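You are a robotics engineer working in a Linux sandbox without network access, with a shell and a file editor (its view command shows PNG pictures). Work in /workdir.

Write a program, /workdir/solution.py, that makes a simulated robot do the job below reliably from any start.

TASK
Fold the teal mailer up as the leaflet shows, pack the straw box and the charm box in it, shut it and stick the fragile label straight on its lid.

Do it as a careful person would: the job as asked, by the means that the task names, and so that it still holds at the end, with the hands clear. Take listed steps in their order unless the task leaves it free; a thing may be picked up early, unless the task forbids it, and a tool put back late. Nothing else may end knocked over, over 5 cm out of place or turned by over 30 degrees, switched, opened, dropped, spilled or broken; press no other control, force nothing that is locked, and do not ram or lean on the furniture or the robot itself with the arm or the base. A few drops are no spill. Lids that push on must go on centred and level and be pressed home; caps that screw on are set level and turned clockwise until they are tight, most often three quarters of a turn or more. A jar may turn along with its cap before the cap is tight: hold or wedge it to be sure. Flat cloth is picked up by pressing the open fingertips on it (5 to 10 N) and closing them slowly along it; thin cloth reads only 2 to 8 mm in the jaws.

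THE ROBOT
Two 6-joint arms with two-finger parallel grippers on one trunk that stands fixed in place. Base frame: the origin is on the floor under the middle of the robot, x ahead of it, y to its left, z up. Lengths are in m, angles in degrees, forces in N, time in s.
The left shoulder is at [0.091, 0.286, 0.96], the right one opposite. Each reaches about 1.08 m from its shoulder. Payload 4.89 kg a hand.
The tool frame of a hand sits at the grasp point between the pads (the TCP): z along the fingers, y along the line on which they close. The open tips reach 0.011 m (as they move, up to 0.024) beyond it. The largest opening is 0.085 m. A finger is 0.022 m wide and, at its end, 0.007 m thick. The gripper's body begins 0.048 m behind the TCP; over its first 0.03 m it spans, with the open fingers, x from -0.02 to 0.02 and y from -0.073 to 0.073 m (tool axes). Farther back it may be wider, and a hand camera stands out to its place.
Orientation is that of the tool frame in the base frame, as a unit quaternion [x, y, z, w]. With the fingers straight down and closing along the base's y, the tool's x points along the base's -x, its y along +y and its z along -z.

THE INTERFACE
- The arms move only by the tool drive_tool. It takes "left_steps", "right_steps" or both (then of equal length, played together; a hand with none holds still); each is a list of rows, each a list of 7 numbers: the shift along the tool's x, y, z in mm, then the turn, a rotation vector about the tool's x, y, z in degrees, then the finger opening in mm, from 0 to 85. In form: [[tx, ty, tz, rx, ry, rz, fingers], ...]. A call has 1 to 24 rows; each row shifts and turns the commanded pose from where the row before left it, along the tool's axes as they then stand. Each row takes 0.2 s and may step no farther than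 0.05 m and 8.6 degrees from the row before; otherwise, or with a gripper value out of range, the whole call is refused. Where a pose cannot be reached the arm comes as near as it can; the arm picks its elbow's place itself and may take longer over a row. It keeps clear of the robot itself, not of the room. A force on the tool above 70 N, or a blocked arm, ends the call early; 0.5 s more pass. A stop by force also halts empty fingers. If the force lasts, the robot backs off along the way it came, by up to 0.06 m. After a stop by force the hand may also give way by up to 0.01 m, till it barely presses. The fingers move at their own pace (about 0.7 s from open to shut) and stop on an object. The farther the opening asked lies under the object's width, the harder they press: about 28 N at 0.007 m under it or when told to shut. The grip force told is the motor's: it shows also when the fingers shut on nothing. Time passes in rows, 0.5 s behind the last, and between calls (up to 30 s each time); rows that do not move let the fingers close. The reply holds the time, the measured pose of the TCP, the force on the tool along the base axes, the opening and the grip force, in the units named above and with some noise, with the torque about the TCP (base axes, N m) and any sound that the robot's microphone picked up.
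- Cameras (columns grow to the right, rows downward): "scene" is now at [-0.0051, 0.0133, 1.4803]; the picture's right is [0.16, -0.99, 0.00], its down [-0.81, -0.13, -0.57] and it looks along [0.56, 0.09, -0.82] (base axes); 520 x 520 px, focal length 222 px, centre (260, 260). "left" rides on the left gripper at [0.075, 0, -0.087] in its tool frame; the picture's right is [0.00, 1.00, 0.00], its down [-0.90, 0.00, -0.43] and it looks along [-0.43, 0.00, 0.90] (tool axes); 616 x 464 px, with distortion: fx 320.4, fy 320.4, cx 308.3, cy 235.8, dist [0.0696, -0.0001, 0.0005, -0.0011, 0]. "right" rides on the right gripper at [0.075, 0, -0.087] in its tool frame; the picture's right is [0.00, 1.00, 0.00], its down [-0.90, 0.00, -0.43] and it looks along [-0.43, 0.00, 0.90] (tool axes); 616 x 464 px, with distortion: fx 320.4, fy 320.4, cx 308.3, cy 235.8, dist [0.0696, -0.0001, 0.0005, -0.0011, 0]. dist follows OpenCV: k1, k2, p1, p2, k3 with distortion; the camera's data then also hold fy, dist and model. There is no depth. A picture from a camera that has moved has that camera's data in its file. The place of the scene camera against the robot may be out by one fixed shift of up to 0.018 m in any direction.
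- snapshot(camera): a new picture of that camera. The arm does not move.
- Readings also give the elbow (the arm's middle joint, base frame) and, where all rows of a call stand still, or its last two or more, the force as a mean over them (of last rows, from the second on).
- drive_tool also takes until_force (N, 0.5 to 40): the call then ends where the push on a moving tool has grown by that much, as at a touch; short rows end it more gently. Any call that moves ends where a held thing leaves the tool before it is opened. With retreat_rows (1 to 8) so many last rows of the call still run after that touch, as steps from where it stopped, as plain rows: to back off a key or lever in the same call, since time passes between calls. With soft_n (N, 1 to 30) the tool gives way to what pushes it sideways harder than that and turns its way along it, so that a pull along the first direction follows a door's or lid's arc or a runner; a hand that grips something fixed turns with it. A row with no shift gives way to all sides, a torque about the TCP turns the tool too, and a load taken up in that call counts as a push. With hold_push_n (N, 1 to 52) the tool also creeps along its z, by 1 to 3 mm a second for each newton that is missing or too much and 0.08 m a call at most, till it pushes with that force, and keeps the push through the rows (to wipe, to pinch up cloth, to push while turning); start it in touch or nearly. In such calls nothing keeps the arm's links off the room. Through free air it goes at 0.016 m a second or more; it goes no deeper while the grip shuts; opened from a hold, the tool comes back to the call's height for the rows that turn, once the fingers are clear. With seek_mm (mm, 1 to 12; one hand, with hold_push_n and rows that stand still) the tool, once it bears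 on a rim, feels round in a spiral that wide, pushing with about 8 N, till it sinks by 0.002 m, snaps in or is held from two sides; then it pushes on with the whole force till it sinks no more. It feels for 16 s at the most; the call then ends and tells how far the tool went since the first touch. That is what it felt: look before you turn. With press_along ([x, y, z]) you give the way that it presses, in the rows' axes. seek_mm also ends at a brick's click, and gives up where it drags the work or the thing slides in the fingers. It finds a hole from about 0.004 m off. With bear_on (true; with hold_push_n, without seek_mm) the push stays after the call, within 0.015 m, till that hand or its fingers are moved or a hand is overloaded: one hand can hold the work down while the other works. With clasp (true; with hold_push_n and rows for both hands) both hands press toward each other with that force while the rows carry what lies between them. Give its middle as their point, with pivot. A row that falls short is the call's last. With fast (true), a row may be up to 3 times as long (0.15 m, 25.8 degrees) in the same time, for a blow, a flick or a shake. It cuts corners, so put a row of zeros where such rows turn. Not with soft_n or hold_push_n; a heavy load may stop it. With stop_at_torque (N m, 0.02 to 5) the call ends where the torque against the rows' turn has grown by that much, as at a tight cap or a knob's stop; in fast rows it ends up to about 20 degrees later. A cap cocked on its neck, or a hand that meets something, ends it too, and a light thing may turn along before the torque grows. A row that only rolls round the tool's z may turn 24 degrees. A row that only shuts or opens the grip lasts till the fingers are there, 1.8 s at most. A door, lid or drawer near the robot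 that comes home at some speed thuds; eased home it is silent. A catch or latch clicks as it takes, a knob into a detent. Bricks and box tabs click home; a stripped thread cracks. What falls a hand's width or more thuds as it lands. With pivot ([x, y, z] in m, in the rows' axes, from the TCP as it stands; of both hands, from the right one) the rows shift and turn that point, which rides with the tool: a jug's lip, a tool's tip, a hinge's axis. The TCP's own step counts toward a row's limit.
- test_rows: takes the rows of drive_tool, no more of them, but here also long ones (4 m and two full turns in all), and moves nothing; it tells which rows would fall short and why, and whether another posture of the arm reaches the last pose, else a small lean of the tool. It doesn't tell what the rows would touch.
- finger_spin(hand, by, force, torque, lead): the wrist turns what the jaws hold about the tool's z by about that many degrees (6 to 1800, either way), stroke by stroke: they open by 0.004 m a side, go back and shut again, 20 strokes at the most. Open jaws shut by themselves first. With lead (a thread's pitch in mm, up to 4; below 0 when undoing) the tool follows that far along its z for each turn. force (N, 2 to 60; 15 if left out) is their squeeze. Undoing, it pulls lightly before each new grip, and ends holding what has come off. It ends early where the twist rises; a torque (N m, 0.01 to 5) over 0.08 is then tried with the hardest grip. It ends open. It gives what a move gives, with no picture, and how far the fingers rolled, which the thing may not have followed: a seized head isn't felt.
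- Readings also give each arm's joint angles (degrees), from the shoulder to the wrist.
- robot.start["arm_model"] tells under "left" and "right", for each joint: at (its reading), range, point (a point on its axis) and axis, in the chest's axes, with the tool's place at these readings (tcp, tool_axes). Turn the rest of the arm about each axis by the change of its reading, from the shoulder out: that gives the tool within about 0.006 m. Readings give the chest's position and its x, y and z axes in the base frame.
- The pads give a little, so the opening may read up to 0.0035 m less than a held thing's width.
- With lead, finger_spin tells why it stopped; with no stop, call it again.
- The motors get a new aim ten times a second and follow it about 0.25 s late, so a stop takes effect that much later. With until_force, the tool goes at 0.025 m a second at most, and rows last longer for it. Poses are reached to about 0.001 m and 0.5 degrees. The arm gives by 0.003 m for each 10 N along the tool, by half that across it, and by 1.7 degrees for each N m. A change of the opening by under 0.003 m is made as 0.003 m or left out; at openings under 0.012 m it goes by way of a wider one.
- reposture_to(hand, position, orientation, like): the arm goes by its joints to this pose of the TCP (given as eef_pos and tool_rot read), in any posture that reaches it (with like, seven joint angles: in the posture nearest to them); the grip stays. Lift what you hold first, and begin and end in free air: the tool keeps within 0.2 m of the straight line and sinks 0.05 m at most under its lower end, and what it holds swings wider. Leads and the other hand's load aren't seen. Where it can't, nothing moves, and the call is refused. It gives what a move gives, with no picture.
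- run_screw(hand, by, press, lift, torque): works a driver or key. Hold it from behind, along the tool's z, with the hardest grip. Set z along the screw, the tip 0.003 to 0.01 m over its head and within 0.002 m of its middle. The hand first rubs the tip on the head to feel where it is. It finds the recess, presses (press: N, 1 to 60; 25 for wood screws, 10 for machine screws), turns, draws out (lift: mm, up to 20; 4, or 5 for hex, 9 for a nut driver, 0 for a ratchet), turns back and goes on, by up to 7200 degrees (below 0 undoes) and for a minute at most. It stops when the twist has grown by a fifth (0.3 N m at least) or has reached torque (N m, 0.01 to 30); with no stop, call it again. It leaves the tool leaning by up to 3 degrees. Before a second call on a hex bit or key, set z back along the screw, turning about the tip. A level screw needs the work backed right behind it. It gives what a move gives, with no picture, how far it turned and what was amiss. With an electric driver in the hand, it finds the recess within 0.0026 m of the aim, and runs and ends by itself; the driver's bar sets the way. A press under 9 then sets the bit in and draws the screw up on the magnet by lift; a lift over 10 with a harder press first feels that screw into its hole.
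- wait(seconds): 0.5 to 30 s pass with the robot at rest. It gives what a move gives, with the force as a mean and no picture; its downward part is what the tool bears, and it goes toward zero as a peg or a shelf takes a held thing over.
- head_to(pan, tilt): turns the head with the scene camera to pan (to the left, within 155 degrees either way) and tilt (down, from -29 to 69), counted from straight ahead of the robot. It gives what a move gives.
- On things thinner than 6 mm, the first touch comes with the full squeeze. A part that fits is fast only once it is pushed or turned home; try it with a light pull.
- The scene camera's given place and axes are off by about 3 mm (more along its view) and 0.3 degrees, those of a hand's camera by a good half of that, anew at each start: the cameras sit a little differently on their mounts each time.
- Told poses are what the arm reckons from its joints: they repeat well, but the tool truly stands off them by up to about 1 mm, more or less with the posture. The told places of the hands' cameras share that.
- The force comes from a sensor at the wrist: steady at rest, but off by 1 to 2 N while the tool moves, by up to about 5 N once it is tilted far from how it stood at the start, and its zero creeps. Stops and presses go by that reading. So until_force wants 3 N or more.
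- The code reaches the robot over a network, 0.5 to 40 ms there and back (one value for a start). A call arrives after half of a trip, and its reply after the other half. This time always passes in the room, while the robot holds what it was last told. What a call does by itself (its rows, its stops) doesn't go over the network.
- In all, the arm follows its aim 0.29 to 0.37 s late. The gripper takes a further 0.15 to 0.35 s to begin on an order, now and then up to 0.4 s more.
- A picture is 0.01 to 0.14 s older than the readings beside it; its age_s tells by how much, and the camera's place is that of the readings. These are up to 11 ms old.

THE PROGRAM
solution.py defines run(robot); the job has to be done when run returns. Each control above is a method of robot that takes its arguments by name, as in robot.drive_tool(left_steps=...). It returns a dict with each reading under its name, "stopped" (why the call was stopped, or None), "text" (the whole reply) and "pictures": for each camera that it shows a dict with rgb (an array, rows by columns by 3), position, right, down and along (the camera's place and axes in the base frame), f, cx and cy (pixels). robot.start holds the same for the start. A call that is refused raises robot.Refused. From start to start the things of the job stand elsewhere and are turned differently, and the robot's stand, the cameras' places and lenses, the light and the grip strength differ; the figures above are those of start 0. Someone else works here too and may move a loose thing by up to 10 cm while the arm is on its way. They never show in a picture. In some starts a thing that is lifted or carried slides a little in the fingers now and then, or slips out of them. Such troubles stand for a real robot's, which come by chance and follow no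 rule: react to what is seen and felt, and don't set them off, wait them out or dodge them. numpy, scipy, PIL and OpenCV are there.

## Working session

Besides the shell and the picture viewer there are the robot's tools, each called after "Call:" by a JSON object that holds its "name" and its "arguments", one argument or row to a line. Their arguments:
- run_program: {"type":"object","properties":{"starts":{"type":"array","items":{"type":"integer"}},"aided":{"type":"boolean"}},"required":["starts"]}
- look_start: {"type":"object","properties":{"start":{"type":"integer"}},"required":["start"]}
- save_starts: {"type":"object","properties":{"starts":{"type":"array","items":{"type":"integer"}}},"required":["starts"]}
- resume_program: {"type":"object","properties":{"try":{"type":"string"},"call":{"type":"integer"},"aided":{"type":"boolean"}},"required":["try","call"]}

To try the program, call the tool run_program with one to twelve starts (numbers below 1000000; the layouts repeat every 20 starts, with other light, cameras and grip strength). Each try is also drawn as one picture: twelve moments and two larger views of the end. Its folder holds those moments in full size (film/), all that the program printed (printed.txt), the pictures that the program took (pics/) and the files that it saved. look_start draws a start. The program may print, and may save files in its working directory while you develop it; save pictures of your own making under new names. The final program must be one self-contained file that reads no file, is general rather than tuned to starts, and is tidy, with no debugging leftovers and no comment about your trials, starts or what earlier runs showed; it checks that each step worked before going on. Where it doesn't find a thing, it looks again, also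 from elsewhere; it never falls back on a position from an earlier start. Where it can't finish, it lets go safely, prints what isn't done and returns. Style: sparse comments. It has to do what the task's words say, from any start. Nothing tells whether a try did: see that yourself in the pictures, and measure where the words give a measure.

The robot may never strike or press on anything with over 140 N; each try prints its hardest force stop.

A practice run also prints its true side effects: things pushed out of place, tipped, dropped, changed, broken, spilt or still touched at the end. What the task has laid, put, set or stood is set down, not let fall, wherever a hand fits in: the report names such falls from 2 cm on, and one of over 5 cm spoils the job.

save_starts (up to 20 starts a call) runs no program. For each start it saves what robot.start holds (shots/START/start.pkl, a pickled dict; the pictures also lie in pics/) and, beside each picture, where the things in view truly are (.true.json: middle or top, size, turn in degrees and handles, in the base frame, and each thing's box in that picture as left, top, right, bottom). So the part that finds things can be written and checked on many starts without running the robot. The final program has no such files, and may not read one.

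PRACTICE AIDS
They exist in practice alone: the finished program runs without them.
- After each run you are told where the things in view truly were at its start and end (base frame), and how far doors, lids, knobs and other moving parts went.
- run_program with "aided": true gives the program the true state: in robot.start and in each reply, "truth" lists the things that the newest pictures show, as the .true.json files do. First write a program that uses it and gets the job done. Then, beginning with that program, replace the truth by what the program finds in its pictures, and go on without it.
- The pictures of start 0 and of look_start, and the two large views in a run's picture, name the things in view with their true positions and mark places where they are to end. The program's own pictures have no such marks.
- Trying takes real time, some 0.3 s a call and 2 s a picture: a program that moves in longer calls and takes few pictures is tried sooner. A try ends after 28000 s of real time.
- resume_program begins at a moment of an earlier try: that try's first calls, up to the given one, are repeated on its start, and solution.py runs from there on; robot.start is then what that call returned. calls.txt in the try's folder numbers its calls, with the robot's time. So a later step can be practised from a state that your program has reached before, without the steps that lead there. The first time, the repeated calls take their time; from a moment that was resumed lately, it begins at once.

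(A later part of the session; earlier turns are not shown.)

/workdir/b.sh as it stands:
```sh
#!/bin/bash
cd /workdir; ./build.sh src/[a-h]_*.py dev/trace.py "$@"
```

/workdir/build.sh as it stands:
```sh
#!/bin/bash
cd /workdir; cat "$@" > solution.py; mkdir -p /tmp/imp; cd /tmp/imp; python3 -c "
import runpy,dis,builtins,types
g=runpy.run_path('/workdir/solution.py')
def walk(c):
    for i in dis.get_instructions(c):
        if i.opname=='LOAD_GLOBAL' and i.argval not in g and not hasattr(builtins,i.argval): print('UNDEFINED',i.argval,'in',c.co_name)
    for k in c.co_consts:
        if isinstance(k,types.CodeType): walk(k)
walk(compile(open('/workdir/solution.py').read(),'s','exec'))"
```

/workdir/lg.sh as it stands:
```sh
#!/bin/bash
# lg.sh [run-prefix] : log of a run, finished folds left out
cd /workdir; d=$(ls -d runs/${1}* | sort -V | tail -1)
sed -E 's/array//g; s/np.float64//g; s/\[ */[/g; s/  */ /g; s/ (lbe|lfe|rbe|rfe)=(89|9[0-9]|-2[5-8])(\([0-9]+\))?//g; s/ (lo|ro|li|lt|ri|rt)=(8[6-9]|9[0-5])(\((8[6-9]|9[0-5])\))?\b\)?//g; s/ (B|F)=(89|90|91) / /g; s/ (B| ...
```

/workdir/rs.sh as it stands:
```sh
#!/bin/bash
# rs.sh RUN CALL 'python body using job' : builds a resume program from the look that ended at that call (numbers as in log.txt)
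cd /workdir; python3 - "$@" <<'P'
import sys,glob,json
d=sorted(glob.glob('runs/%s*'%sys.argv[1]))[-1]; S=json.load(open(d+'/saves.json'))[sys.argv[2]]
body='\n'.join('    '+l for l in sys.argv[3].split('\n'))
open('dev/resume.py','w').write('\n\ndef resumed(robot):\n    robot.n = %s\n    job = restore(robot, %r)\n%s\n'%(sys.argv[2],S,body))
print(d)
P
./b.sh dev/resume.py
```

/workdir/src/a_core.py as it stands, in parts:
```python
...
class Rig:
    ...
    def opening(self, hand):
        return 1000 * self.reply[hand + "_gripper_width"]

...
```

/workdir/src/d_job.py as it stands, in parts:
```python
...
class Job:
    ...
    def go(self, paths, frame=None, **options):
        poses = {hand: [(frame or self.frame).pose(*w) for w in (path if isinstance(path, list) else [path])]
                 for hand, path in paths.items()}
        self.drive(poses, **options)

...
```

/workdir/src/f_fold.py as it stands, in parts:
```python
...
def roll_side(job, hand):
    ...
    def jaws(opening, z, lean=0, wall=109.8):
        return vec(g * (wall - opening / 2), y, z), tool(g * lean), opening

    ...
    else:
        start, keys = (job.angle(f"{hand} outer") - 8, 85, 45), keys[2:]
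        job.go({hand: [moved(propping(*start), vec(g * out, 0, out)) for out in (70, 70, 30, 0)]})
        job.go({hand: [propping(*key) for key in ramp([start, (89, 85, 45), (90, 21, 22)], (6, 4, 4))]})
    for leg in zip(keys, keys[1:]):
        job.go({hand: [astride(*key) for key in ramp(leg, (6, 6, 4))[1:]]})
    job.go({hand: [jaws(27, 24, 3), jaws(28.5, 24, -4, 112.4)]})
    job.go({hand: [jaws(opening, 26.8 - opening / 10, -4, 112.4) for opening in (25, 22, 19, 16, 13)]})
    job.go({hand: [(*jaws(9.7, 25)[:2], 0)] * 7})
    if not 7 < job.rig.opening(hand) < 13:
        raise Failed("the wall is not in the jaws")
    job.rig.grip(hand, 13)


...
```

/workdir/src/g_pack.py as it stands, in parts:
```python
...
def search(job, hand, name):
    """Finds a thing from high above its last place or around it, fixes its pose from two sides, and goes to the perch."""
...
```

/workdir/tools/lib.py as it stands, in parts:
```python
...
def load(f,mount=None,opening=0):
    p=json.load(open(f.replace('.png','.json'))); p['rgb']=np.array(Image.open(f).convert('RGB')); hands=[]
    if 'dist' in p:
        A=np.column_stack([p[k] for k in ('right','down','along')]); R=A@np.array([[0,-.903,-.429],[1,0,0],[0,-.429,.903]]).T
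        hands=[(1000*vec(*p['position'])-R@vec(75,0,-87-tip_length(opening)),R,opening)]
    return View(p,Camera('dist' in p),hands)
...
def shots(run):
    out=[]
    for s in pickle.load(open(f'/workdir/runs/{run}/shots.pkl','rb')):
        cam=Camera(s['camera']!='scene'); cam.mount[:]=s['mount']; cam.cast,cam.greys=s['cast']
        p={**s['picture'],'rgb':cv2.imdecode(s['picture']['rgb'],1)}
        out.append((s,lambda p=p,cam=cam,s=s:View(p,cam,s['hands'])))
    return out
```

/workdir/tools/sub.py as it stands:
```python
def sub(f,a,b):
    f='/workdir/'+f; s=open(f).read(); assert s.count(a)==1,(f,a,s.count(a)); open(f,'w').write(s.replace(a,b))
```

View /workdir/runs/087_start84/film.png

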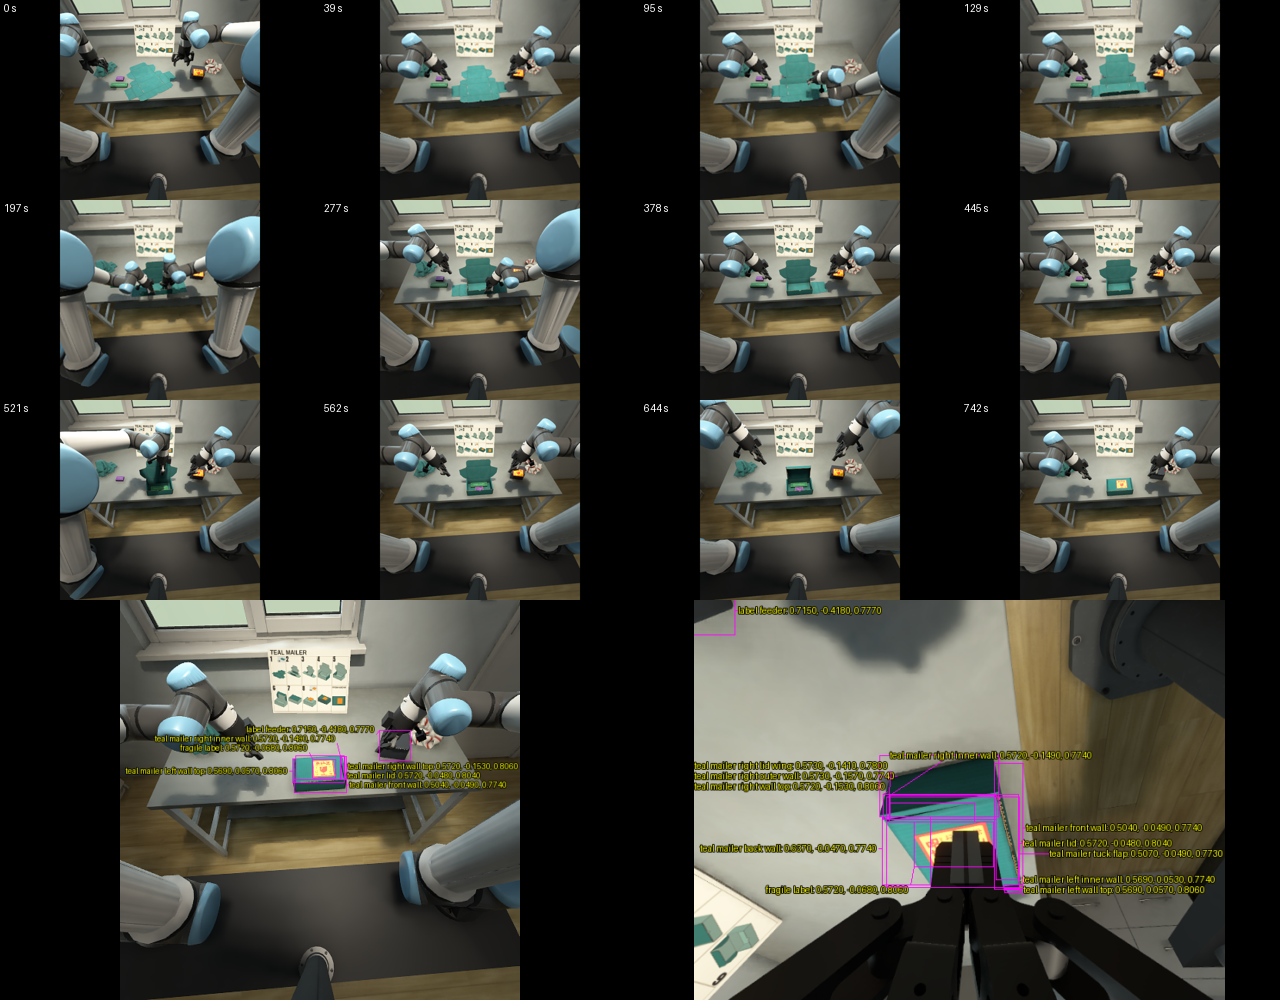

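```bash
cd /workdir && ./lg.sh 087_start84 | sed -n '/^#15[0-9] /,/^#250 /p' | grep -E "roll_side|seat_side|LOOK|TROUBLE|>>" | cut -c1-170 | tail -60; echo; ./lg.sh 087_start90 | sed -n '/^#13[0-9] /,/^#182 /p' | grep -vE "pry|wait" | cut -c1-170
```

```text
#167 roll_side:1156 | l[-100 -5 54][0 -1 5] w20.9/1 r[45 -67 36][2 0 4] w2.9/16 | [0 -1 1] li=45 lt=85
#168 roll_side:1156 | l[-92 -5 45][-1 -2 1] w40.9/1 r[45 -67 36][2 -2 4] w2.9/17 | [0 -1 1] li=39 lt=77
#169 roll_side:1156 | l[-86 -5 32][0 -1 1] w54.7/1 r[45 -67 36][2 -2 4] w2.9/16 | [0 -1 1] li=41 lt=78
 >> 170 stopped in row 6 (left hand): the held thing left the tool; the commanded pose is now the measured one
#171 roll_side:1156 | l[-96 -5 24][0 -1 0] w26.8/2 r[44 -67 36][0 -1 6] w2.9/16 | [0 -1 2] li=57 lt=99
#171 roll_side:1156 | l[-96 -5 24][0 -1 0] w26.8/2 r[44 -67 36][0 -1 6] w2.9/16 | [0 -1 2] li=57 lt=99
#172 roll_side:1157 | l[-98 -5 25][1 0 2] w30.1/1 r[44 -67 36][0 -1 7] w2.9/16 | [0 -1 1] li=57 lt=99
#173 roll_side:1158 | l[-104 -6 26][5 -1 1] w18.4/12 r[43 -67 36][-6 -1 7] w3.2/16 | [-2 -2 2] lt=76
#174 roll_side:1159 | l[-105 -5 26][0 -1 5] w12.8/18 r[43 -67 36][-4 0 6] w2.9/16 | [-2 -2 1] li=105 lt=70
#175 roll_side:1162 | l[-105 -5 25][0 -1 1] w13.7/0 r[43 -68 36][-3 -1 6] w2.9/17 | [-2 -2 2] li=105 lt=70
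#176 seat_side:1170 | l[-105 30 22][1 -1 2] w14.0/1 r[43 -67 36][-3 0 6] w2.9/16 | [-1 -1 1] li=105 lt=70
#177 seat_side:1171 | l[-106 29 22][1 -2 3] w11.5/6 r[43 -67 36][-3 0 6] w2.9/16 | [-1 -1 1] li=108 lt=70
#178 seat_side:1170 | l[-105 30 21][-1 -1 0] w14.0/0 r[44 -68 36][-2 0 6] w2.9/16 | [-1 -2 2] li=108 lt=70
#179 seat_side:1171 | l[-106 30 21][-2 -1 -1] w11.2/5 r[44 -68 36][-2 -1 6] w2.9/16 | [-1 -2 1] li=109 lt=69
#180 seat_side:1170 | l[-106 30 21][-1 -1 0] w13.7/0 r[44 -68 36][-1 -1 6] w2.9/16 | [-1 -2 1] li=108 lt=70
#181 seat_side:1171 | l[-106 30 21][-2 -1 -1] w10.8/5 r[44 -68 36][-2 -1 6] w2.9/16 | [-1 -2 1] li=109 lt=69
#182 seat_side:1178 | l[-106 30 14][-2 0 8] w10.8/6 r[44 -68 36][-2 -1 6] w2.9/16 | [-1 -2 1] li=109 lt=69
#183 seat_side:1170 | l[-106 30 21][-1 0 -1] w14.4/0 r[44 -68 36][0 -1 6] w2.9/16 | [-1 -2 1] li=109 lt=69
#184 seat_side:1171 | l[-106 30 21][-2 0 -1] w10.4/6 r[44 -68 36][-1 -2 7] w2.9/16 | [-1 -2 2] li=110 lt=69
#185 seat_side:1170 | l[-106 30 21][-2 -1 -1] w13.7/0 r[44 -68 36][0 -2 7] w2.9/17 | [-1 -2 1] li=104 lt=75
#186 seat_side:1171 | l[-106 30 21][-3 0 0] w9.5/3 r[44 -68 35][-1 -1 6] w2.9/16 | [-1 -2 2] li=104 lt=76
 >> 187 heard: click, click
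 >> 187 stopped in row 8 (left hand): the held thing left the tool; the commanded pose is now the measured one
 >> 188 stopped in row 3 (left hand): the held thing left the tool; the commanded pose is now the measured one
#189 seat_side:1178 | l[-105 31 12][-1 3 6] w9.5/5 r[44 -67 35][-1 -1 5] w2.9/16 | [0 -1 2]
#189 seat_side:1178 | l[-105 31 12][-1 3 6] w9.5/5 r[44 -67 35][-1 -1 5] w2.9/16 | [0 -1 2]
#189 seat_side:1178 | l[-105 31 12][-1 3 6] w9.5/5 r[44 -67 35][-1 -1 5] w2.9/16 | [0 -1 2]
#190 seat_side:1181 | l[-205 -56 199][0 -1 0] w0.0/16 r[44 -68 35][0 -1 5] w3.2/16 | [0 -2 1]
#196 LOOK fold_sides:1566 moved [0.4 -1.6] -0.4 err [-1 -1 1] sup ['269/281', '52/65', '97/111'] 0.6s | F=90(86)(94)
#209 LOOK fold_to:1497 moved [-0.8 0.2] -0.3 err [0 -1 1] sup ['201/207', '15/18', '97/112'] 0.9s | F=90(87)(94) ri=24(47) rt=0(13)
#210 roll_side:1145 | l[-105 1 37][-2 -2 11] w9.5/21 r[249 -42 36][-2 -3 -1] w0.0/17 | [0 -1 1] ri=23
#211 roll_side:1146 | l[-105 1 37][-1 0 8] w9.5/21 r[235 -42 5][-1 -2 -2] w0.0/17 | [0 -1 1] ri=24
#212 roll_side:1149 | l[-105 1 37][-1 -2 11] w9.5/21 r[80 -5 107][-1 -2 -2] w0.0/17 | [0 0 1] 1 t0 ri=38 rt=8
#213 roll_side:1149 | l[-105 1 37][-2 -1 10] w9.5/21 r[103 -6 86][0 -2 -1] w0.0/16 | [0 -1 2] 1 t0 ri=25 rt=3
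#214 roll_side:1150 | l[-105 1 37][-1 0 8] w9.5/20 r[111 -5 74][-1 -3 0] w31.1/0 | [0 -1 1] 1 t0 ri=31 rt=5
#215 roll_side:1156 | l[-105 1 37][-1 0 7] w9.5/21 r[100 -5 64][2 -4 3] w28.8/1 | [0 0 1] 1 t0 ri=46 rt=35
#216 roll_side:1156 | l[-105 1 37][-1 0 7] w9.5/21 r[100 -5 54][0 -2 4] w21.2/1 | [0 0 1] 1 t0 ri=42 rt=84
#217 roll_side:1156 | l[-105 1 37][-2 -1 9] w9.5/21 r[92 -5 46][0 -3 2] w40.3/1 | [0 -1 1] 1 t0 ri=36 rt=78
#218 roll_side:1156 | l[-105 1 37][-1 0 9] w9.5/21 r[86 -5 33][0 -2 1] w54.7/1 | [0 -1 1] 1 t0 ri=38 rt=80
#219 roll_side:1156 | l[-105 1 37][-2 -1 9] w9.5/21 r[96 -6 24][1 0 0] w26.5/2 | [-1 -1 1] ri=58 rt=98
#220 roll_side:1157 | l[-105 1 37][-1 -1 8] w9.5/20 r[97 -5 25][0 1 3] w30.1/1 | [0 -1 1] 1 t0 ri=57 rt=98
#221 roll_side:1158 | l[-103 1 37][5 0 6] w9.5/21 r[103 -5 27][-6 -1 2] w19.3/15 | [3 -1 2] 1 t0 rt=79
#222 roll_side:1159 | l[-103 1 37][3 0 9] w9.5/21 r[105 -6 26][1 0 2] w13.7/13 | [2 -1 1] 1 t0 ri=103 rt=71
#222 TROUBLE Failed('the wall is not in the jaws') ['lock_side', 'roll_side']
#232 LOOK fold_side:1554 moved [0.8 -1.6] 0.1 err [0 -1 1] sup ['291/298', '55/68', '57/70'] 5.8s | F=90(87)(93) ri=54(104) rt=44(71)
#236 roll_side:1153 | l[-105 0 37][0 -3 9] w9.5/20 r[85 -5 76][-1 -3 -1] w84.8/0 | [0 -1 1] ri=103 rt=71
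#237 roll_side:1154 | l[-106 1 37][-1 -2 11] w9.5/21 r[101 -4 50][0 -3 0] w21.2/1 | [-1 -1 1] ri=75 rt=67
#238 roll_side:1156 | l[-106 1 37][-1 -2 10] w9.5/20 r[93 -4 44][1 -3 1] w40.3/1 | [-1 -1 1] ri=64 rt=58
#239 roll_side:1156 | l[-106 1 37][-1 -2 11] w9.5/20 r[87 -4 32][1 -2 3] w56.0/2 | [-1 -1 1] ri=74 ro=82 rt=51
#240 roll_side:1156 | l[-106 1 37][-1 -2 11] w9.5/21 r[96 -4 22][-1 -2 0] w26.5/0 | [-1 -1 1] ri=85 rt=74
#241 roll_side:1157 | l[-106 1 37][-1 -1 8] w9.5/21 r[98 -5 23][0 1 0] w29.5/0 | [-1 -1 1] ri=85 rt=75
#242 roll_side:1158 | l[-105 1 37][1 -2 10] w9.5/21 r[105 -5 24][-4 0 0] w15.1/6 | [0 -1 2] ri=104 rt=71
#243 roll_side:1159 | l[-105 1 37][0 -2 8] w9.5/21 r[105 -4 23][3 -1 3] w9.2/21 | [0 -1 1] ri=110 rt=70
#244 roll_side:1162 | l[-105 1 37][-1 -3 11] w9.5/21 r[105 -5 24][0 -1 0] w13.1/0 | [0 -1 1] ri=109 rt=69
#245 seat_side:1170 | l[-105 1 37][0 -1 9] w9.5/21 r[105 31 20][-1 -1 0] w13.1/0 | [0 -1 1] ri=109 rt=69
#246 seat_side:1171 | l[-105 1 37][1 -1 8] w9.5/21 r[105 30 20][-3 -1 0] w10.8/3 | [0 -1 1] ri=109 rt=69
#247 seat_side:1170 | l[-105 1 37][1 -1 8] w9.5/21 r[106 30 19][0 -1 0] w14.4/0 | [0 -1 1] ri=109 rt=69
#248 seat_side:1171 | l[-105 1 37][1 -1 8] w9.5/20 r[105 30 20][-3 -1 -1] w10.8/4 | [0 -1 2] ri=109 rt=69
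#249 seat_side:1170 | l[-105 1 37][1 -2 10] w9.5/20 r[105 31 20][0 -1 0] w14.4/0 | [0 -1 1] ri=109 rt=69
#250 seat_side:1171 | l[-105 1 37][1 -2 8] w9.5/22 r[105 31 20][-3 0 2] w9.5/8 | [0 -1 1] ri=110 rt=70

#132 LOOK fold_to:1497 moved [0.3 -0.3] -0.0 err [0 -1 1] sup ['184/200', '119/122', '17/20'] 1.2s | B=81 F=93(91)
#142 LOOK fold_to:1497 moved [0.1 -0.4] -0.0 err [0 -1 2] sup ['184/201', '114/119', '17/19'] 0.7s | B=81 li=26(50) lt=0(5)
#143 pinch:710 | l[-58 104 259][0 1 1] w44.9/0 r[44 -66 35][-1 1 2] w2.9/38 | [0 -1 2] B=81
#144 pinch:711 | l[-39 98 219][0 1 0] w45.1/0 r[44 -66 35][-1 0 6] w2.9/38 | [0 -1 2] B=81
#145 pinch:713 | l[-39 99 219][0 2 9] w3.3/38 r[44 -66 35][0 0 4] w2.9/37 | [0 -1 1] B=81
#146 set_back:1060 | l[-39 66 221][1 1 0] w2.9/38 r[44 -66 35][0 0 5] w2.9/38 | [0 -1 2]
#148 let_go:719 | l[-199 -1 290][1 1 0] w44.9/0 r[44 -66 35][0 1 1] w2.9/38 | [0 -1 2] B=88
#149 park:660 | l[-204 -56 200][0 0 1] w0.0/35 r[44 -66 35][-1 1 3] w2.9/38 | [0 -1 1] B=87
#150 RESYNC left [-1.3 -0.9 -0.1] 0.3
#153 LOOK square_back:1535 moved [0.1 0.3] 0.0 err [0 -1 2] sup ['178/196', '109/112', '12/13'] 0.7s | B=87 li=25
#154 pinch:710 | l[-59 79 263][0 1 1] w45.1/0 r[43 -67 34][0 1 1] w2.9/38 | [0 -1 2] B=85
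#155 pinch:711 | l[-40 77 222][0 1 0] w45.1/0 r[44 -67 34][-1 0 1] w2.9/38 | [0 -1 2] B=85
#156 pinch:713 | l[-40 78 221][0 0 7] w2.9/38 r[44 -67 34][-1 0 3] w2.9/38 | [0 -1 1] B=87
#157 set_back:1060 | l[-40 61 222][0 0 0] w2.9/38 r[44 -67 34][0 0 3] w2.9/38 | [0 -1 2]
#159 let_go:719 | l[-200 0 290][1 1 0] w44.9/0 r[44 -66 34][0 0 3] w2.9/38 | [0 -1 2]
#160 park:660 | l[-205 -55 200][0 1 0] w0.0/34 r[44 -67 34][1 -1 8] w2.9/38 | [0 -1 2] B=87
#163 LOOK square_back:1535 moved [0.6 0.2] -0.1 err [0 0 2] sup ['176/195', '109/112', '12/12'] 0.6s | B=87 li=26
#164 pinch:710 | l[-59 76 263][0 1 1] w45.1/0 r[43 -67 34][0 1 1] w2.9/38 | [0 0 2] B=86
#165 pinch:711 | l[-40 76 222][0 1 1] w45.1/0 r[43 -67 34][-1 0 1] w2.9/38 | [0 0 2] B=85
#166 pinch:713 | l[-40 76 222][1 0 9] w2.9/38 r[44 -67 34][0 1 2] w2.9/38 | [0 -1 1] B=87
#167 set_back:1060 | l[-40 61 222][0 1 0] w2.9/38 r[43 -66 34][1 1 2] w2.9/38 | [0 0 2]
#169 let_go:719 | l[-200 1 290][0 0 0] w44.9/0 r[43 -67 34][-1 0 6] w2.9/38 | [0 0 2]
#170 park:660 | l[-204 -55 201][0 0 1] w0.0/32 r[43 -67 34][-1 2 1] w2.9/38 | [0 -1 2] B=87
#173 LOOK square_back:1535 moved [-0.1 -0.2] 0.1 err [0 -1 2] sup ['177/196', '109/112', '12/12'] 0.6s | B=88 li=25
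#174 roll_side:1145 | l[-249 -41 36][0 1 1] w0.0/32 r[44 -66 34][1 1 1] w2.9/37 | [0 0 2] B=85 li=25
#175 roll_side:1146 | l[-235 -41 5][-1 0 0] w0.0/32 r[43 -66 34][0 1 1] w2.9/37 | [0 0 2] B=85 li=26
#176 roll_side:1149 | l[-79 -4 108][-1 1 2] w0.0/32 r[44 -67 34][0 1 0] w2.9/38 | [0 0 2] li=45 lo=83 lt=10
#177 roll_side:1149 | l[-102 -4 86][-1 1 1] w0.0/32 r[44 -66 34][1 1 1] w2.9/38 | [1 0 2] B=84 li=28 lt=3
#178 roll_side:1150 | l[-112 -4 74][-1 1 2] w30.8/1 r[44 -66 34][1 1 0] w2.9/38 | [0 0 2] B=84 li=32 lt=5
#179 roll_side:1156 | l[-99 -4 65][-3 2 5] w28.4/1 r[44 -67 34][4 0 1] w2.9/38 | [1 0 2] B=84 lfe=101 li=52 lt=27
#180 roll_side:1156 | l[-99 -4 56][-1 0 5] w20.9/2 r[44 -67 34][3 0 1] w2.9/38 | [1 0 1] B=84 li=60 lt=68
#181 roll_side:1156 | l[-92 -4 47][-1 1 4] w40.7/2 r[44 -66 34][2 -1 4] w2.9/38 | [0 0 1] B=84 li=51 lt=63
#182 roll_side:1156 | l[-85 -4 33][-1 0 3] w55.2/2 r[44 -66 34][1 -1 3] w2.9/38 | [0 0 1] B=84 li=54 lt=64
```

```bash
cd /workdir && for d in runs/087_* runs/086_start7[05]; do echo "$d $(./lg.sh ${d#runs/} | grep -A1 -E 'fold_back:98[0-9]' | grep -E "wait|fold_back" | sed -n '4,6p' | grep -oE 'l\[[^]]*\]\[[^]]*\]| B=[0-9]+' | tr '\n' ' ') | $(grep LOOK $d/log.txt | sed -n '7,13p' | grep -oE ' B=[0-9]+(\([0-9]+\))?' | tr -d '\n')"; done; ./lg.sh 087_start90 | grep -A8 fold_back | head -20 | cut -c1-150
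```

```text
runs/087_start74 l[0 24 36][-1 12 26]  B=145 l[0 19 26][-1 0 11]  B=156 l[-206 -55 199][0 0 0]  |  B=85 B=82 B=83 B=83 B=84 B=84 B=89
runs/087_start80 l[0 24 39][-2 12 29]  B=146 l[1 17 26][0 -1 11]  B=158 l[-205 -56 201][0 0 2]  |  B=94(92) B=87 B=87(85) B=87(85) B=86 B=85 B=89
runs/087_start81 l[0 24 37][-1 14 29]  B=145 l[0 18 26][1 4 9]  B=157 l[-206 -56 201][0 0 -1]  B=93  |  B=94(91) B=84(83) B=85(83) B=85(83) B=85 B=86 B=90
runs/087_start82 l[-1 24 37][-3 13 28]  B=146 l[-1 17 25][-2 2 9]  B=158 l[-206 -55 201][-2 -1 0]  B=93  |  B=92(89) B=85 B=86 B=84(82) B=84 B=84 B=90
runs/087_start83 l[1 22 37][-4 10 29]  B=145 l[1 16 26][-1 0 9]  B=157 l[-204 -55 201][-1 0 -1]  |  B=69(67) B=68 B=95 B=93(92) B=86 B=86 B=86(84)
runs/087_start84 l[0 24 38][-3 13 35]  B=146 l[1 18 26][0 0 10]  B=158 l[-204 -55 200][0 -1 0]  B=94  |  B=94(92) B=87 B=87 B=87 B=85 B=86 B=89
runs/087_start85 l[0 26 36][-1 12 32]  B=146 l[0 19 26][-1 1 10]  B=158 l[-205 -55 199][-1 0 0]  |  B=96 B=92(89) B=86(84) B=86(84) B=84(82) B=82 B=82
runs/087_start86 l[1 24 37][-2 13 30]  B=146 l[1 17 25][1 1 10]  B=158 l[-204 -55 201][0 0 0]  |  B=90(88) B=83 B=83 B=83(81) B=81 B=82 B=87
runs/087_start87 l[1 21 38][-4 10 28]  B=146 l[1 15 27][-2 0 10]  B=156 l[-204 -55 201][0 0 0]  |  B=94(92) B=86 B=86 B=86(84) B=85 B=85 B=89
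runs/087_start88 l[0 22 37][-3 9 28]  B=145 l[0 18 27][0 0 11]  B=155 l[-205 -55 201][-1 0 -2]  |  B=92 B=85 B=86(84) B=85 B=84 B=84 B=89
runs/087_start89 l[1 24 36][-1 10 30]  B=145 l[1 18 26][-1 0 12]  B=156 l[-204 -54 200][1 0 0]  |  B=93 B=86 B=86 B=86(84) B=85 B=85 B=90
runs/087_start90 l[1 23 37][-5 12 36]  B=146 l[1 18 26][-1 1 10]  B=157 l[-205 -55 200][0 1 0]  |  B=93(90) B=84(81) B=82 B=82(80) B=81 B=81 B=87
runs/086_start70 l[0 25 36][-5 13 30]  B=145 l[0 19 26][-3 3 9]  B=157 l[-204 -54 200][0 0 0]  |  B=91(89) B=83 B=84(82) B=82 B=80 B=81 B=86
runs/086_start75 l[1 23 37][0 8 29]  B=145 l[0 17 27][-1 -1 11]  B=156 l[-204 -55 200][0 -1 -1]  |  B=90(88) B=83 B=84(82) B=83 B=81 B=81 B=86
#76 fold_back:980 | l[-239 200 230][0 1 0] w0.0/35 r[222 -10 150][0 0 0] w70.0/0 | [0 -1 1] F=82
#77 hold:698 | l[-239 200 230][0 1 0] w0.0/34 r[220 0 9][0 1 0] w70.0/0 | [0 -1 1] B=66 F=82
#78 hold:703 | l[-239 200 230][0 1 0] w0.0/34 r[220 1 3][4 -2 23] w71.9/10 | [0 -1 2] B=66 F=82
#79 hold:705 | l[-239 200 230][0 1 0] w0.0/34 r[220 1 3][0 -2 27] w72.4/12 | [0 -1 2] B=66 F=82
#80 fold_back:982 | l[-76 199 181][-1 1 0] w0.0/34 r[220 1 3][0 -2 27] w72.4/12 | [0 -1 2] 
#82 fold_back:983 | l[0 39 49][0 0 2] w0.0/33 r[220 1 3][0 -2 27] w72.4/12 | [0 -1 1] B=130 F=82
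#83 fold_back:984 | l[1 23 37][-5 12 36] w0.0/33 r[220 0 3][1 -2 27] w72.4/12 | [0 -5 1] 1 t0 B=146 F=82 lbe=-16 rbe=-16
#84 wait | l[1 18 26][-1 1 10] w0.0/33 r[220 0 3][1 -2 27] w72.4/12 | [0 -5 1] 1 t0 B=157 F=77 lbe=-62 L=-2 rbe=-62
#86 fold_back:987 | l[-205 -55 200][0 1 0] w0.0/34 r[220 0 3][1 -2 26] w72.4/11 | [0 -4 2] 1 t0 rbe=-30
#87 let_go:719 | l[-205 -55 200][0 1 0] w0.0/34 r[219 0 144][0 1 -1] w75.7/0 | [0 -4 1] 1 t0 L=2 rbe=-30
#88 park:660 | l[-205 -55 200][0 0 0] w0.0/34 r[205 -55 200][-1 1 0] w0.0/34 | [0 -4 1] 1 t0 
#91 LOOK fold_to:1497 moved [0. -3.3] 0.9 err [0 -1 1] sup ['280/291', '121/123', '122/123'] 1.5s | B=95 F=79 lbe=-29 lw=-2 L=-1(2) rbe=-29
#92 pinch:710 | l[-44 -76 47][0 0 0] w44.0/0 r[204 -55 200][-1 1 0] w0.0/35 | [0 -1 1] B=93 F=77 lbe=-30 L=2
#93 pinch:711 | l[-45 -74 37][0 1 0] w44.0/0 r[204 -55 200][0 1 0] w0.0/35 | [0 -1 1] B=93 F=77 lbe=-30 L=2
#94 pinch:713 | l[-44 -74 37][-1 -2 9] w2.9/38 r[204 -55 200][0 1 0] w0.0/35 | [0 -2 2] B=92 F=79 lbe=-30
#95 hold_front:1005 | l[-44 -67 38][1 -1 11] w2.9/38 r[204 -55 200][-1 1 0] w0.0/35 | [1 -2 1] B=92 lbe=-30
#96 fold_ear:1022 | l[-44 -67 38][3 0 11] w2.9/38 r[144 -98 32][1 1 1] w0.0/35 | [0 -2 2] B=92
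```

```bash
cd /workdir && python3 - <<'P'
exec(open('tools/sub.py').read())
sub('src/f_fold.py', '''    job.go({hand: [(*jaws(9.7, 25)[:2], 0)] * 7})
    if not 7 < job.rig.opening(hand) < 13:
''', '''    job.go({hand: [(*jaws(9.7, 25)[:2], 0)] * 6})
    if job.rig.opening(hand) > 11.5:
        # a weak grip needs the longer lever to drag the tabs over the floor
        job.go({hand: [(*jaws(9.7, z)[:2], opening) for z, opening in [(25, 18)] * 3 + [(14, 18)] + [(14, 0)] * 7]})
    if not 7 < job.rig.opening(hand) < 14:
''')
P
./lg.sh 087_start84 | grep LOOK | sed -n '12,17p' | cut -c1-120; python3 - <<'P'
import json
print(list(json.load(open('/workdir/runs/087_start84/saves.json'))))
P
./rs.sh 087_start84 160 'fold_sides(job)' 2>&1 | tail -1
```

```text
#149 LOOK fold_to:1497 moved [1.6 -0.1] -0.0 err [0 -1 1] sup ['214/217', '98/111', '17/18'] 0.8s | B=86 li=26(52) lt=0(
#159 LOOK square_back:1535 moved [-0.2 0.1] -0.0 err [0 -1 1] sup ['214/217', '99/112', '21/22'] 0.7s | li=25
#196 LOOK fold_sides:1566 moved [0.4 -1.6] -0.4 err [-1 -1 1] sup ['269/281', '52/65', '97/111'] 0.6s | F=90(86)(94)
#209 LOOK fold_to:1497 moved [-0.8 0.2] -0.3 err [0 -1 1] sup ['201/207', '15/18', '97/112'] 0.9s | F=90(87)(94) ri=24(4
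#232 LOOK fold_side:1554 moved [0.8 -1.6] 0.1 err [0 -1 1] sup ['291/298', '55/68', '57/70'] 5.8s | F=90(87)(93) ri=54(1
#258 LOOK fold_sides:1566 moved [-0.2 -0.4] -0.4 err [-1 -1 1] sup ['268/277', '50/63', '55/68'] 0.5s | F=90(86)(93)
['9', '22', '53', '63', '78', '95', '106', '113', '119', '131', '138', '149', '159', '196', '209', '232', '258', '271', '279', '293', '297', '310', '322', '332', '344', '372']
KeyError: '160'
```

```bash
cd /workdir && ./rs.sh 087_start84 159 'clicks = job.rig.clicks + 2
print(job.attempt(lock_side, "left", clicks), job.rig.clicks)
job.locked.update(zip(side("left"), (89.6, 91, 88.5)), front=90, back=89.5)
job.locked.update({f"left {wall} ear": 89.6 for wall in ("front", "back")})
job.let_go("right"); job.park(); job.look()
fold_side(job, "right")' 2>&1 | tail -1; sed -n '157,161p' runs/087_start84/calls.txt | cut -c1-150
```

```text
runs/087_start84
157 310.5 s snapshot
158 310.7 s snapshot
159 310.8 s snapshot
160 314.8 s drive_tool
161 316.1 s drive_tool
```

Call:
{"name": "resume_program", "arguments": {
  "try": "087_start84",
  "call": 159,
  "aided": true
}}

```text
start 84: the program ran to its end; ended at 435 s after 59 calls; force stops 0; side effects: order box left side is still touched; order box left inner is still touched; picture: runs/088_start84/film.png
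truly, at the start (base frame, m): teal mailer middle [0.634, 0.023, 0.741], turned -63.0 degrees; straw box middle [0.635, 0.314, 0.749], turned -94.0 degrees; teal mailer inside top [0.637, 0.025, 0.743], turned -63.0 degrees; charm box middle [0.715, 0.318, 0.75], turned -95.0 degrees; fragile label middle [0.678, -0.409, 0.815], turned -104.0 degrees; teal mailer right front ear middle [0.609, -0.142, 0.741], turned to -0.0 degrees (shut 90.0, open 0.0); teal mailer right wall top middle [0.715, -0.134, 0.741], turned to 0.0 degrees (shut 90.0, open 0.0); teal mailer right inner wall middle [0.731, -0.165, 0.741], turned to 0.0 degrees (shut 90.0, open 0.0); teal mailer right outer wall middle [0.699, -0.102, 0.741], turned to 0.0 degrees (shut 90.0, open 0.0); teal mailer left inner wall middle [0.536, 0.211, 0.741], turned to 0.0 degrees (shut 90.0, open 0.0); teal mailer front wall middle [0.546, -0.022, 0.741], turned to 0.0 degrees (shut 90.0, open 0.0); teal mailer left wall top middle [0.552, 0.18, 0.741], turned to 0.0 degrees (shut 90.0, open 0.0); label feeder middle [0.715, -0.418, 0.777], turned -104.0 degrees; teal mailer left back ear middle [0.658, 0.188, 0.741], turned to 0.0 degrees (shut 90.0, open 0.0); teal mailer left outer wall middle [0.569, 0.148, 0.741], turned to 0.0 degrees (shut 90.0, open 0.0); teal mailer right back ear middle [0.783, -0.052, 0.741], turned to 0.0 degrees (shut 90.0, open 0.0)
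truly, at the end (base frame, m): teal mailer middle [0.574, -0.047, 0.742], turned -88.0 degrees; straw box middle [0.635, 0.315, 0.749], turned -94.0 degrees; teal mailer inside top [0.578, -0.047, 0.743], turned -88.0 degrees; charm box middle [0.715, 0.318, 0.75], turned -95.0 degrees; fragile label middle [0.678, -0.409, 0.815], turned -104.0 degrees; teal mailer left wall top middle [0.57, 0.057, 0.806], turned to 93.6 degrees (shut 90.0, open 0.0); teal mailer left outer wall middle [0.57, 0.061, 0.774], turned to 89.9 degrees (shut 90.0, open 0.0); teal mailer left inner wall middle [0.571, 0.054, 0.774], turned to 86.8 degrees (shut 90.0, open 0.0); teal mailer left front ear middle [0.534, 0.056, 0.773], turned to 89.6 degrees (shut 90.0, open 0.0); teal mailer back wall middle [0.641, -0.045, 0.774], turned to 89.3 degrees (shut 90.0, open 0.0); teal mailer front wall middle [0.508, -0.05, 0.774], turned to 90.4 degrees (shut 90.0, open 0.0); teal mailer lid middle [0.641, -0.045, 0.871], turned to 0.7 degrees (shut 90.0, open 0.0); teal mailer right lid wing middle [0.646, -0.166, 0.873], turned to 0.1 degrees (shut 90.0, open 0.0); teal mailer right wall top middle [0.578, -0.152, 0.806], turned to 93.5 degrees (shut 90.0, open 0.0); teal mailer tuck flap middle [0.641, -0.045, 0.965], turned to 0.5 degrees (shut 90.0, open 0.0); teal mailer right inner wall middle [0.578, -0.149, 0.774], turned to 85.9 degrees (shut 90.0, open 0.0)
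truly, parts that move: teal mailer right front ear turns from 90 (shut) to 0 (open) degrees: -0 at the start, -10.5 to 163.8 on the way, 89.6 at the end; teal mailer right wall top turns from 90 (shut) to 0 (open) degrees: 0 at the start, -0.3 to 98.4 on the way, 93.5 at the end; teal mailer right inner wall turns from 90 (shut) to 0 (open) degrees: 0 at the start, 0 to 108.1 on the way, 85.9 at the end; teal mailer right outer wall turns from 90 (shut) to 0 (open) degrees: 0 at the start, -0.1 to 90.6 on the way, 89.6 at the end; teal mailer left inner wall turns from 90 (shut) to 0 (open) degrees: 0 at the start, 0 to 108 on the way, 86.8 at the end; teal mailer front wall turns from 90 (shut) to 0 (open) degrees: 0 at the start, 0 to 140 on the way, 90.4 at the end; teal mailer left wall top turns from 90 (shut) to 0 (open) degrees: 0 at the start, 0 to 98.3 on the way, 93.6 at the end; teal mailer left back ear turns from 90 (shut) to 0 (open) degrees: 0 at the start, -64.2 to 167.8 on the way, 89.6 at the end
None 2
```

```bash
cd /workdir && ./lg.sh 088 | grep -E "roll_side:11(5[89]|6)|seat_side|TROUBLE|>>" | cut -c1-170
```

```text
 >> 169 stopped in row 6 (left hand): the held thing left the tool; the commanded pose is now the measured one
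#172 roll_side:1158 | l[-103 -6 26][6 -1 2] w20.0/17 r[43 -68 36][-6 -1 5] w3.2/16 | [-3 -2 2] lt=79
#173 roll_side:1159 | l[-105 -5 25][1 -3 3] w14.8/16 r[43 -68 36][-4 0 4] w2.9/16 | [-2 -2 1] li=100 lt=73
#174 roll_side:1162 | l[-106 -5 15][-2 -1 6] w9.2/21 r[44 -68 36][0 -1 5] w2.9/17 | [-1 -2 1] B=88 li=108 lt=72
#175 roll_side:1165 | l[-106 -5 15][1 -1 1] w13.1/0 r[44 -68 36][0 -1 4] w2.9/16 | [-1 -2 1] B=88 li=102 lt=77
#176 seat_side:1173 | l[-105 30 21][-1 -1 -1] w13.1/0 r[44 -68 36][0 -1 5] w2.9/16 | [-1 -2 1] B=88 li=101 lt=78
#177 seat_side:1174 | l[-106 30 21][-2 -1 -1] w10.1/2 r[44 -68 36][0 -1 4] w2.9/16 | [-1 -2 1] B=88 li=101 lt=79
 >> 178 heard: click, click
#178 seat_side:1181 | l[-106 29 12][-1 -1 5] w9.5/1 r[44 -68 36][0 -2 4] w2.9/16 | [-1 -2 1] B=88
#179 seat_side:1184 | l[-205 -55 200][0 -1 0] w0.0/17 r[44 -68 36][0 -2 5] w2.9/16 | [-1 -2 1] B=88
 >> 208 stopped in row 6 (right hand): the held thing left the tool; the commanded pose is now the measured one
#211 roll_side:1158 | l[-103 0 36][6 -1 5] w9.5/21 r[104 -5 27][-6 0 2] w19.3/12 | [3 -2 2] rt=78
#212 roll_side:1159 | l[-104 0 36][2 -1 5] w9.5/21 r[104 -5 26][1 -1 3] w13.1/17 | [2 -2 1] ri=104 rt=71
#213 roll_side:1162 | l[-105 0 36][-1 0 4] w9.5/20 r[105 -5 14][2 -1 5] w9.2/21 | [0 -2 1] ri=108 rt=72
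#214 roll_side:1165 | l[-105 1 36][-1 -3 7] w9.5/21 r[105 -5 14][0 0 0] w13.1/0 | [0 -2 2] ri=102 rt=77
#215 seat_side:1173 | l[-105 1 36][0 -1 7] w9.5/21 r[105 30 21][-1 -1 -1] w13.1/0 | [0 -2 1] B=88 ri=102 rt=77
#216 seat_side:1174 | l[-105 0 36][1 0 4] w9.5/21 r[105 30 21][-2 -1 -2] w9.5/1 | [0 -2 2] B=88 ri=102 rt=79
 >> 217 heard: click, click
#217 seat_side:1181 | l[-105 0 36][-1 -1 7] w9.5/20 r[105 29 12][-1 -2 3] w9.5/2 | [0 -2 1]
#218 seat_side:1184 | l[-105 0 36][0 1 5] w9.5/20 r[205 -55 200][-1 -1 -1] w0.0/17 | [0 -2 2]
```

```bash
cd /workdir && ./b.sh; ls view | head -50; for d in runs/0{78,83,86,87}_*; do python3 - $d <<'Q'
import sys,re
d=sys.argv[1]
L=open(d+'/log.txt').read().split('\n')
out=[]
for l in L:
    m=re.search(r'LOOK (\S+) moved \[ *(\S+) +(\S+) *\] (\S+)',l)
    if m:
        x,y,a=map(float,m.groups()[1:])
        if (x*x+y*y)**.5>14 or abs(a)>6: out.append(l.split()[0]+' '+m.group(1)+' %.0f %.0f %.0f'%(x,y,a))
    if ' SEARCH ' in l: out.append(' '.join(l.split()[:4]))
    if 'TROUBLE' in l: out.append(l[:70])
if out: print(d, ' | '.join(out)[:400])
Q
done
```

```text
a.png
all.png
b.png
c.png
runs/078_start55 #278 fold_to:1388 9 16 -0
runs/078_start56 #240 TROUBLE Failed('the charm box is not in the jaws') ['move_box', '
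runs/078_start57 #58 fold_to:1388 14 -4 -5
runs/083_start61 #55 TROUBLE Failed('stopped in row 3 (right hand): the force on the to | #65 fold_to:1466 6 25 3 | #88 TROUBLE Failed('stopped in row 3 (right hand): the force on the to | #98 fold_to:1466 6 20 2 | #98 TROUBLE Failed('the back is not folded (stopped in row 3 (right ha
runs/083_start63 #59 fold_to:1466 14 -4 -6
runs/083_start64 #240 TROUBLE Failed('the charm box is not in the jaws') ['move_box', ' | #262 TROUBLE Failed('the charm box was not found') ['pack_boxes', 'pac
runs/086_start61 #216 TROUBLE Failed('the wall is not in the jaws') ['lock_side', 'roll
runs/086_start74 #249 SEARCH charm box | #259 TROUBLE Failed('the charm box does not go in') ['move_box'] | #269 pack:1389 145 -60 29 | #278 SEARCH charm box | #286 TROUBLE Failed('the charm box does not go in') ['move_box'] | #296 pack:1389 -20 25 -1 | #313 TROUBLE Failed('the charm box was not found') ['pack_boxes', 'pac
runs/086_start76 #221 TROUBLE Failed("stopped in row 1 (left hand): the force on the to | #240 SEARCH straw box
runs/086_start77 #173 TROUBLE Failed('the wall is not in the jaws') ['lock_side', 'roll | #251 TROUBLE Failed('the wall is not in the jaws') ['lock_side', 'roll
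runs/086_start78 #248 TROUBLE Failed('the charm box is not in the jaws') ['move_box', ' | #268 SEARCH charm box
runs/087_start84 #222 TROUBLE Failed('the wall is not in the jaws') ['lock_side', 'roll
runs/087_start85 #60 fold_to:1497 14 -4 -6
runs/087_start86 #237 TROUBLE Failed('the straw box is not in the jaws') ['move_box', ' | #256 SEARCH straw box
```

```bash
cd /workdir && python3 - <<'Q'
import glob,pickle,numpy as np
for d in sorted(glob.glob('runs/07[1-8]_*')+glob.glob('runs/08[367]_*')):
    try: S=pickle.load(open(d+'/shots.pkl','rb'))
    except Exception as e: continue
    out=[]
    for name in ('straw box','charm box','teal mailer','label feeder','fragile label'):
        prev=None
        for s in S:
            t=s['truth'].get(name)
            if not t: continue
            c=np.array(t['centre'])*1000
            if prev is not None and np.linalg.norm(c-prev)>8:
                if name=='teal mailer' and s['n']>14: break
                if name!='teal mailer' and np.linalg.norm(c[:2]-np.array(s['frame'][0][:2]))<110: break
                if name=='fragile label' and c[2]>825: break
                out.append('%s #%d %s'%(name,s['n'],np.round(c-prev)))
            prev=c
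    if out: print(d,out)
Q
```

```text
runs/078_start56 ['charm box #248 [ 73. -15.   0.]']
runs/083_start64 ['charm box #248 [-173. -146.    0.]']
runs/086_start78 ['charm box #245 [23. -2.  0.]', 'charm box #257 [34. -2.  0.]']
runs/087_start86 ['straw box #245 [-36. -47.   0.]']
```

```bash
cd /workdir && ./lg.sh 087_start86 | sed -n '/^#23[0-9] /,/^#270 /p' | cut -c1-150 | head -50; ls pics | head; ls runs | head -5
```

```text
#231 LOOK fold_sides:1566 moved [-0.6 -0.2] 0.0 err [0 0 1] -1 t0 sup ['266/272', '57/65', '55/64'] 0.6s | F=90(87)(93)(86)(94)
#232 hover:1277 | l[-332 73 81][0 0 1] w73.5/0 r[206 -54 200][1 0 -1] w0.0/28 | [0 0 1] -1 t0
#233 SPOT straw box (([-329.8, 72.2, 0. ]), -5.8) true (([-330.5, 72.2, 9. ]), -5.6, 0)
#234 move_box:1352 | l[-329 73 31][0 -1 0] w73.5/0 r[206 -55 200][1 0 -2] w0.0/28 | [0 0 1] -1 t0
#235 move_box:1353 | l[-329 72 9][0 -1 0] w73.5/0 r[206 -55 200][1 0 -1] w0.0/27 | [0 0 1] -1 t0
#236 carry:1337 | l[-329 72 9][0 0 0] w44.7/29 r[206 -55 200][1 0 -1] w0.0/28 | [0 0 1] -1 t0
 >> 237 stopped in row 6 (left hand): the held thing left the tool; the commanded pose is now the measured one
#237 carry:1337 STOPPED | l[-216 -24 46][-1 -1 0] w36.3/0 r[206 -55 200][0 0 -2] w0.0/28 | [0 0 1] -1 t0
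#237 TROUBLE Failed('the straw box is not in the jaws') ['move_box', 'carry']
#238 withdraw:730 | l[-216 -24 47][0 0 0] w44.3/0 r[206 -55 200][0 0 -2] w0.0/27 | [0 0 1] -1 t0
#239 withdraw:731 | l[-217 -23 98][0 0 0] w44.3/0 r[206 -55 200][0 0 -2] w0.0/28 | [0 0 1] -1 t0
#240 withdraw:732 | l[-217 -24 200][0 -1 0] w44.3/0 r[206 -55 200][0 0 -2] w0.0/27 | [0 0 1] -1 t0
#241 withdraw:731 | l[-216 -23 200][0 -1 0] w44.3/0 r[222 -59 247][0 0 -2] w0.0/28 | [0 0 1] -1 t0
#242 withdraw:732 | l[-216 -24 200][0 -1 -1] w44.3/0 r[222 -59 247][1 0 -2] w0.0/28 | [0 0 1] -1 t0
#243 withdraw:734 | l[-205 -55 200][0 0 0] w0.0/30 r[222 -59 247][0 0 -2] w0.0/27 | [0 0 1] -1 t0
#244 withdraw:734 | l[-205 -55 200][0 -1 0] w0.0/31 r[205 -55 199][0 0 -1] w0.0/28 | [0 0 1] -1 t0
#247 LOOK pack:1389 moved [0.2 -0.1] 0.0 err [0 1 1] -1 t0 sup ['267/271', '58/66', '56/65'] 0.6s | F=90(87)(93)(86)(94)
#248 search:1294 | l[-205 -55 290][1 0 0] w0.0/30 r[205 -55 199][0 0 -2] w0.0/28 | [0 1 1] -1 t0
#249 view_from:1291 | l[-215 -4 290][0 -1 0] w0.0/31 r[205 -55 199][0 0 -1] w0.0/28 | [0 1 1] -1 t0
#252 view_from:1291 | l[-356 51 290][0 -1 0] w0.0/31 r[205 -55 199][0 0 -1] w0.0/28 | [0 1 1] -1 t0
#254 view_from:1291 | l[-195 41 290][0 0 0] w0.0/30 r[205 -55 199][0 0 -1] w0.0/28 | [0 1 1] -1 t0
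#256 search:1306 | l[-205 -55 200][1 -1 1] w0.0/30 r[205 -55 199][0 0 -2] w0.0/28 | [0 1 1] -1 t0
#256 SEARCH straw box [-285.2 31.6 9. ] -4.5 [0. 0.] true (([-286. , 33.4, 9. ]), -4.6, 0)
#257 hover:1277 | l[-286 31 80][0 -1 0] w73.5/0 r[205 -55 199][0 -1 -2] w0.0/27 | [0 1 1] -1 t0
#258 SPOT straw box (([-284.7, 32.6, 0. ]), -4.3) true (([-286. , 33.4, 9. ]), -4.6, 0)
#259 move_box:1352 | l[-285 33 30][0 -1 0] w73.5/0 r[205 -55 199][0 0 -2] w0.0/28 | [0 1 1] -1 t0
#260 move_box:1353 | l[-285 33 9][0 -1 1] w73.5/0 r[205 -55 199][0 0 -2] w0.0/28 | [0 1 1] -1 t0
#261 carry:1337 | l[-285 32 8][0 -1 0] w44.7/30 r[205 -55 199][0 0 -2] w0.0/28 | [0 1 1] -1 t0
#262 carry:1337 | l[0 -10 85][-1 0 -1] w44.7/30 r[205 -55 199][1 1 -2] w0.0/28 | [0 1 1] -1 t0
#263 carry:1337 STOPPED | l[0 -6 16][0 0 0] w44.7/30 r[205 -55 199][1 0 -2] w0.0/28 | [0 1 1] -1 t0
#264 lower:1348 | l[0 -6 17][0 -1 0] w53.1/0 r[205 -55 199][1 0 -2] w0.0/28 | [0 1 1] -1 t0
#265 lower:1349 | l[0 -12 110][0 -1 0] w53.1/0 r[205 -55 199][1 1 -2] w0.0/28 | [0 1 1] -1 t0
#266 peek:1377 | l[20 -26 190][0 -1 0] w0.0/30 r[205 -55 199][0 1 -2] w0.0/28 | [0 1 1] -1 t0
#269 LOOK peek:1378 moved [-0.7 0.8] -0.1 err [0 0 1] -1 t0 sup ['219/227', '37/37', '61/68'] 0.5s | F=90(87)(93)(86)(94)
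#269 SPOT straw box (([0.7, -7.1, 0. ]), 0.1) true (([-0.1, -6.3, 12. ]), 0.5, 0)
#270 nudge:1369 | l[0 -39 81][0 -1 0] w45.6/0 r[206 -56 199][1 0 -2] w0.0/27 | [0 0 1] -1 t0
002_start0
003_start11
004_start10
005_start10
006_start10
```

```bash
cd /workdir && ls runs | head -12; ls runs/002_start0 runs/002_start0/pics runs/003_start11/pics | head -40; cat shots/0/pics/*scene*.true.json 2>/dev/null | head -c 300; python3 - <<'Q'
import json,glob
for f in sorted(glob.glob('/workdir/shots/*/pics/*scene*.true.json')+glob.glob('/workdir/shots/*/*scene*.true.json'))[:3]:
    T=json.load(open(f)); T=T if isinstance(T,list) else T.get('things',T)
    print(f,[t['name'] for t in T])
Q
```

```text
002_start0
003_start11
004_start10
005_start10
006_start10
007_start10
008_start10
009_start9
010_start10
011_start10
012_start10
013_start10
runs/002_start0:
calls.txt
film
film.png
pics
printed.txt
solution.py

runs/002_start0/pics:
000_left.json
000_left.png
000_right.json
000_right.png
000_scene.json
000_scene.png
004_right.json
004_right.png
007_right.json
007_right.png
009_right.json
009_right.png
011_right.json
011_right.png
013_right.json
013_right.png
016_right.json
016_right.png
018_right.json
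018_right.png

runs/003_start11/pics:
000_left.json
000_left.png
000_right.json
000_right.png
000_scene.json
000_scene.png
002_right.json
002_right.png
005_right.json
{"time_s": 0.0, "things": [{"name": "teal mailer", "centre": [0.733, 0.076, 0.741], "size": [0.216, 0.133, 0.003], "yaw": -67.0, "tilt": 0, "foot_top_z": [0.74, 0.743], "box": [246, 204, 299, 232]}, {"name": "straw box", "centre": [0.725, 0.464, 0.749], "size": [0.15, 0.045, 0.018], "yaw": -110.0, "/workdir/shots/0/pics/000_scene.true.json ['teal mailer', 'straw box', 'teal mailer inside', 'charm box', 'fragile label', 'teal mailer right front ear', 'teal mailer left inner wall', 'teal mailer front wall', 'teal mailer left wall top', 'teal mailer left outer wall', 'teal mailer left back ear', 'teal mailer right outer wall', 'teal mailer right wall top', 'label feeder', 'teal mailer right inner wall', 'teal mailer left front ear']
/workdir/shots/1/pics/000_scene.true.json ['teal mailer', 'straw box', 'teal mailer inside', 'charm box', 'fragile label', 'teal mailer right front ear', 'teal mailer right outer wall', 'teal mailer right wall top', 'teal mailer right inner wall', 'teal mailer right back ear', 'teal mailer front wall', 'label feeder', 'teal mailer left inner wall', 'teal mailer left wall top', 'teal mailer back wall', 'teal mailer left outer wall']
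/workdir/shots/10/pics/000_scene.true.json ['teal mailer', 'straw box', 'teal mailer inside', 'charm box', 'fragile label', 'teal mailer right front ear', 'teal mailer right wall top', 'teal mailer right outer wall', 'teal mailer right inner wall', 'label feeder', 'teal mailer front wall', 'teal mailer right back ear', 'teal mailer left front ear', 'teal mailer left inner wall', 'teal mailer left wall top', 'teal mailer left outer wall']
```

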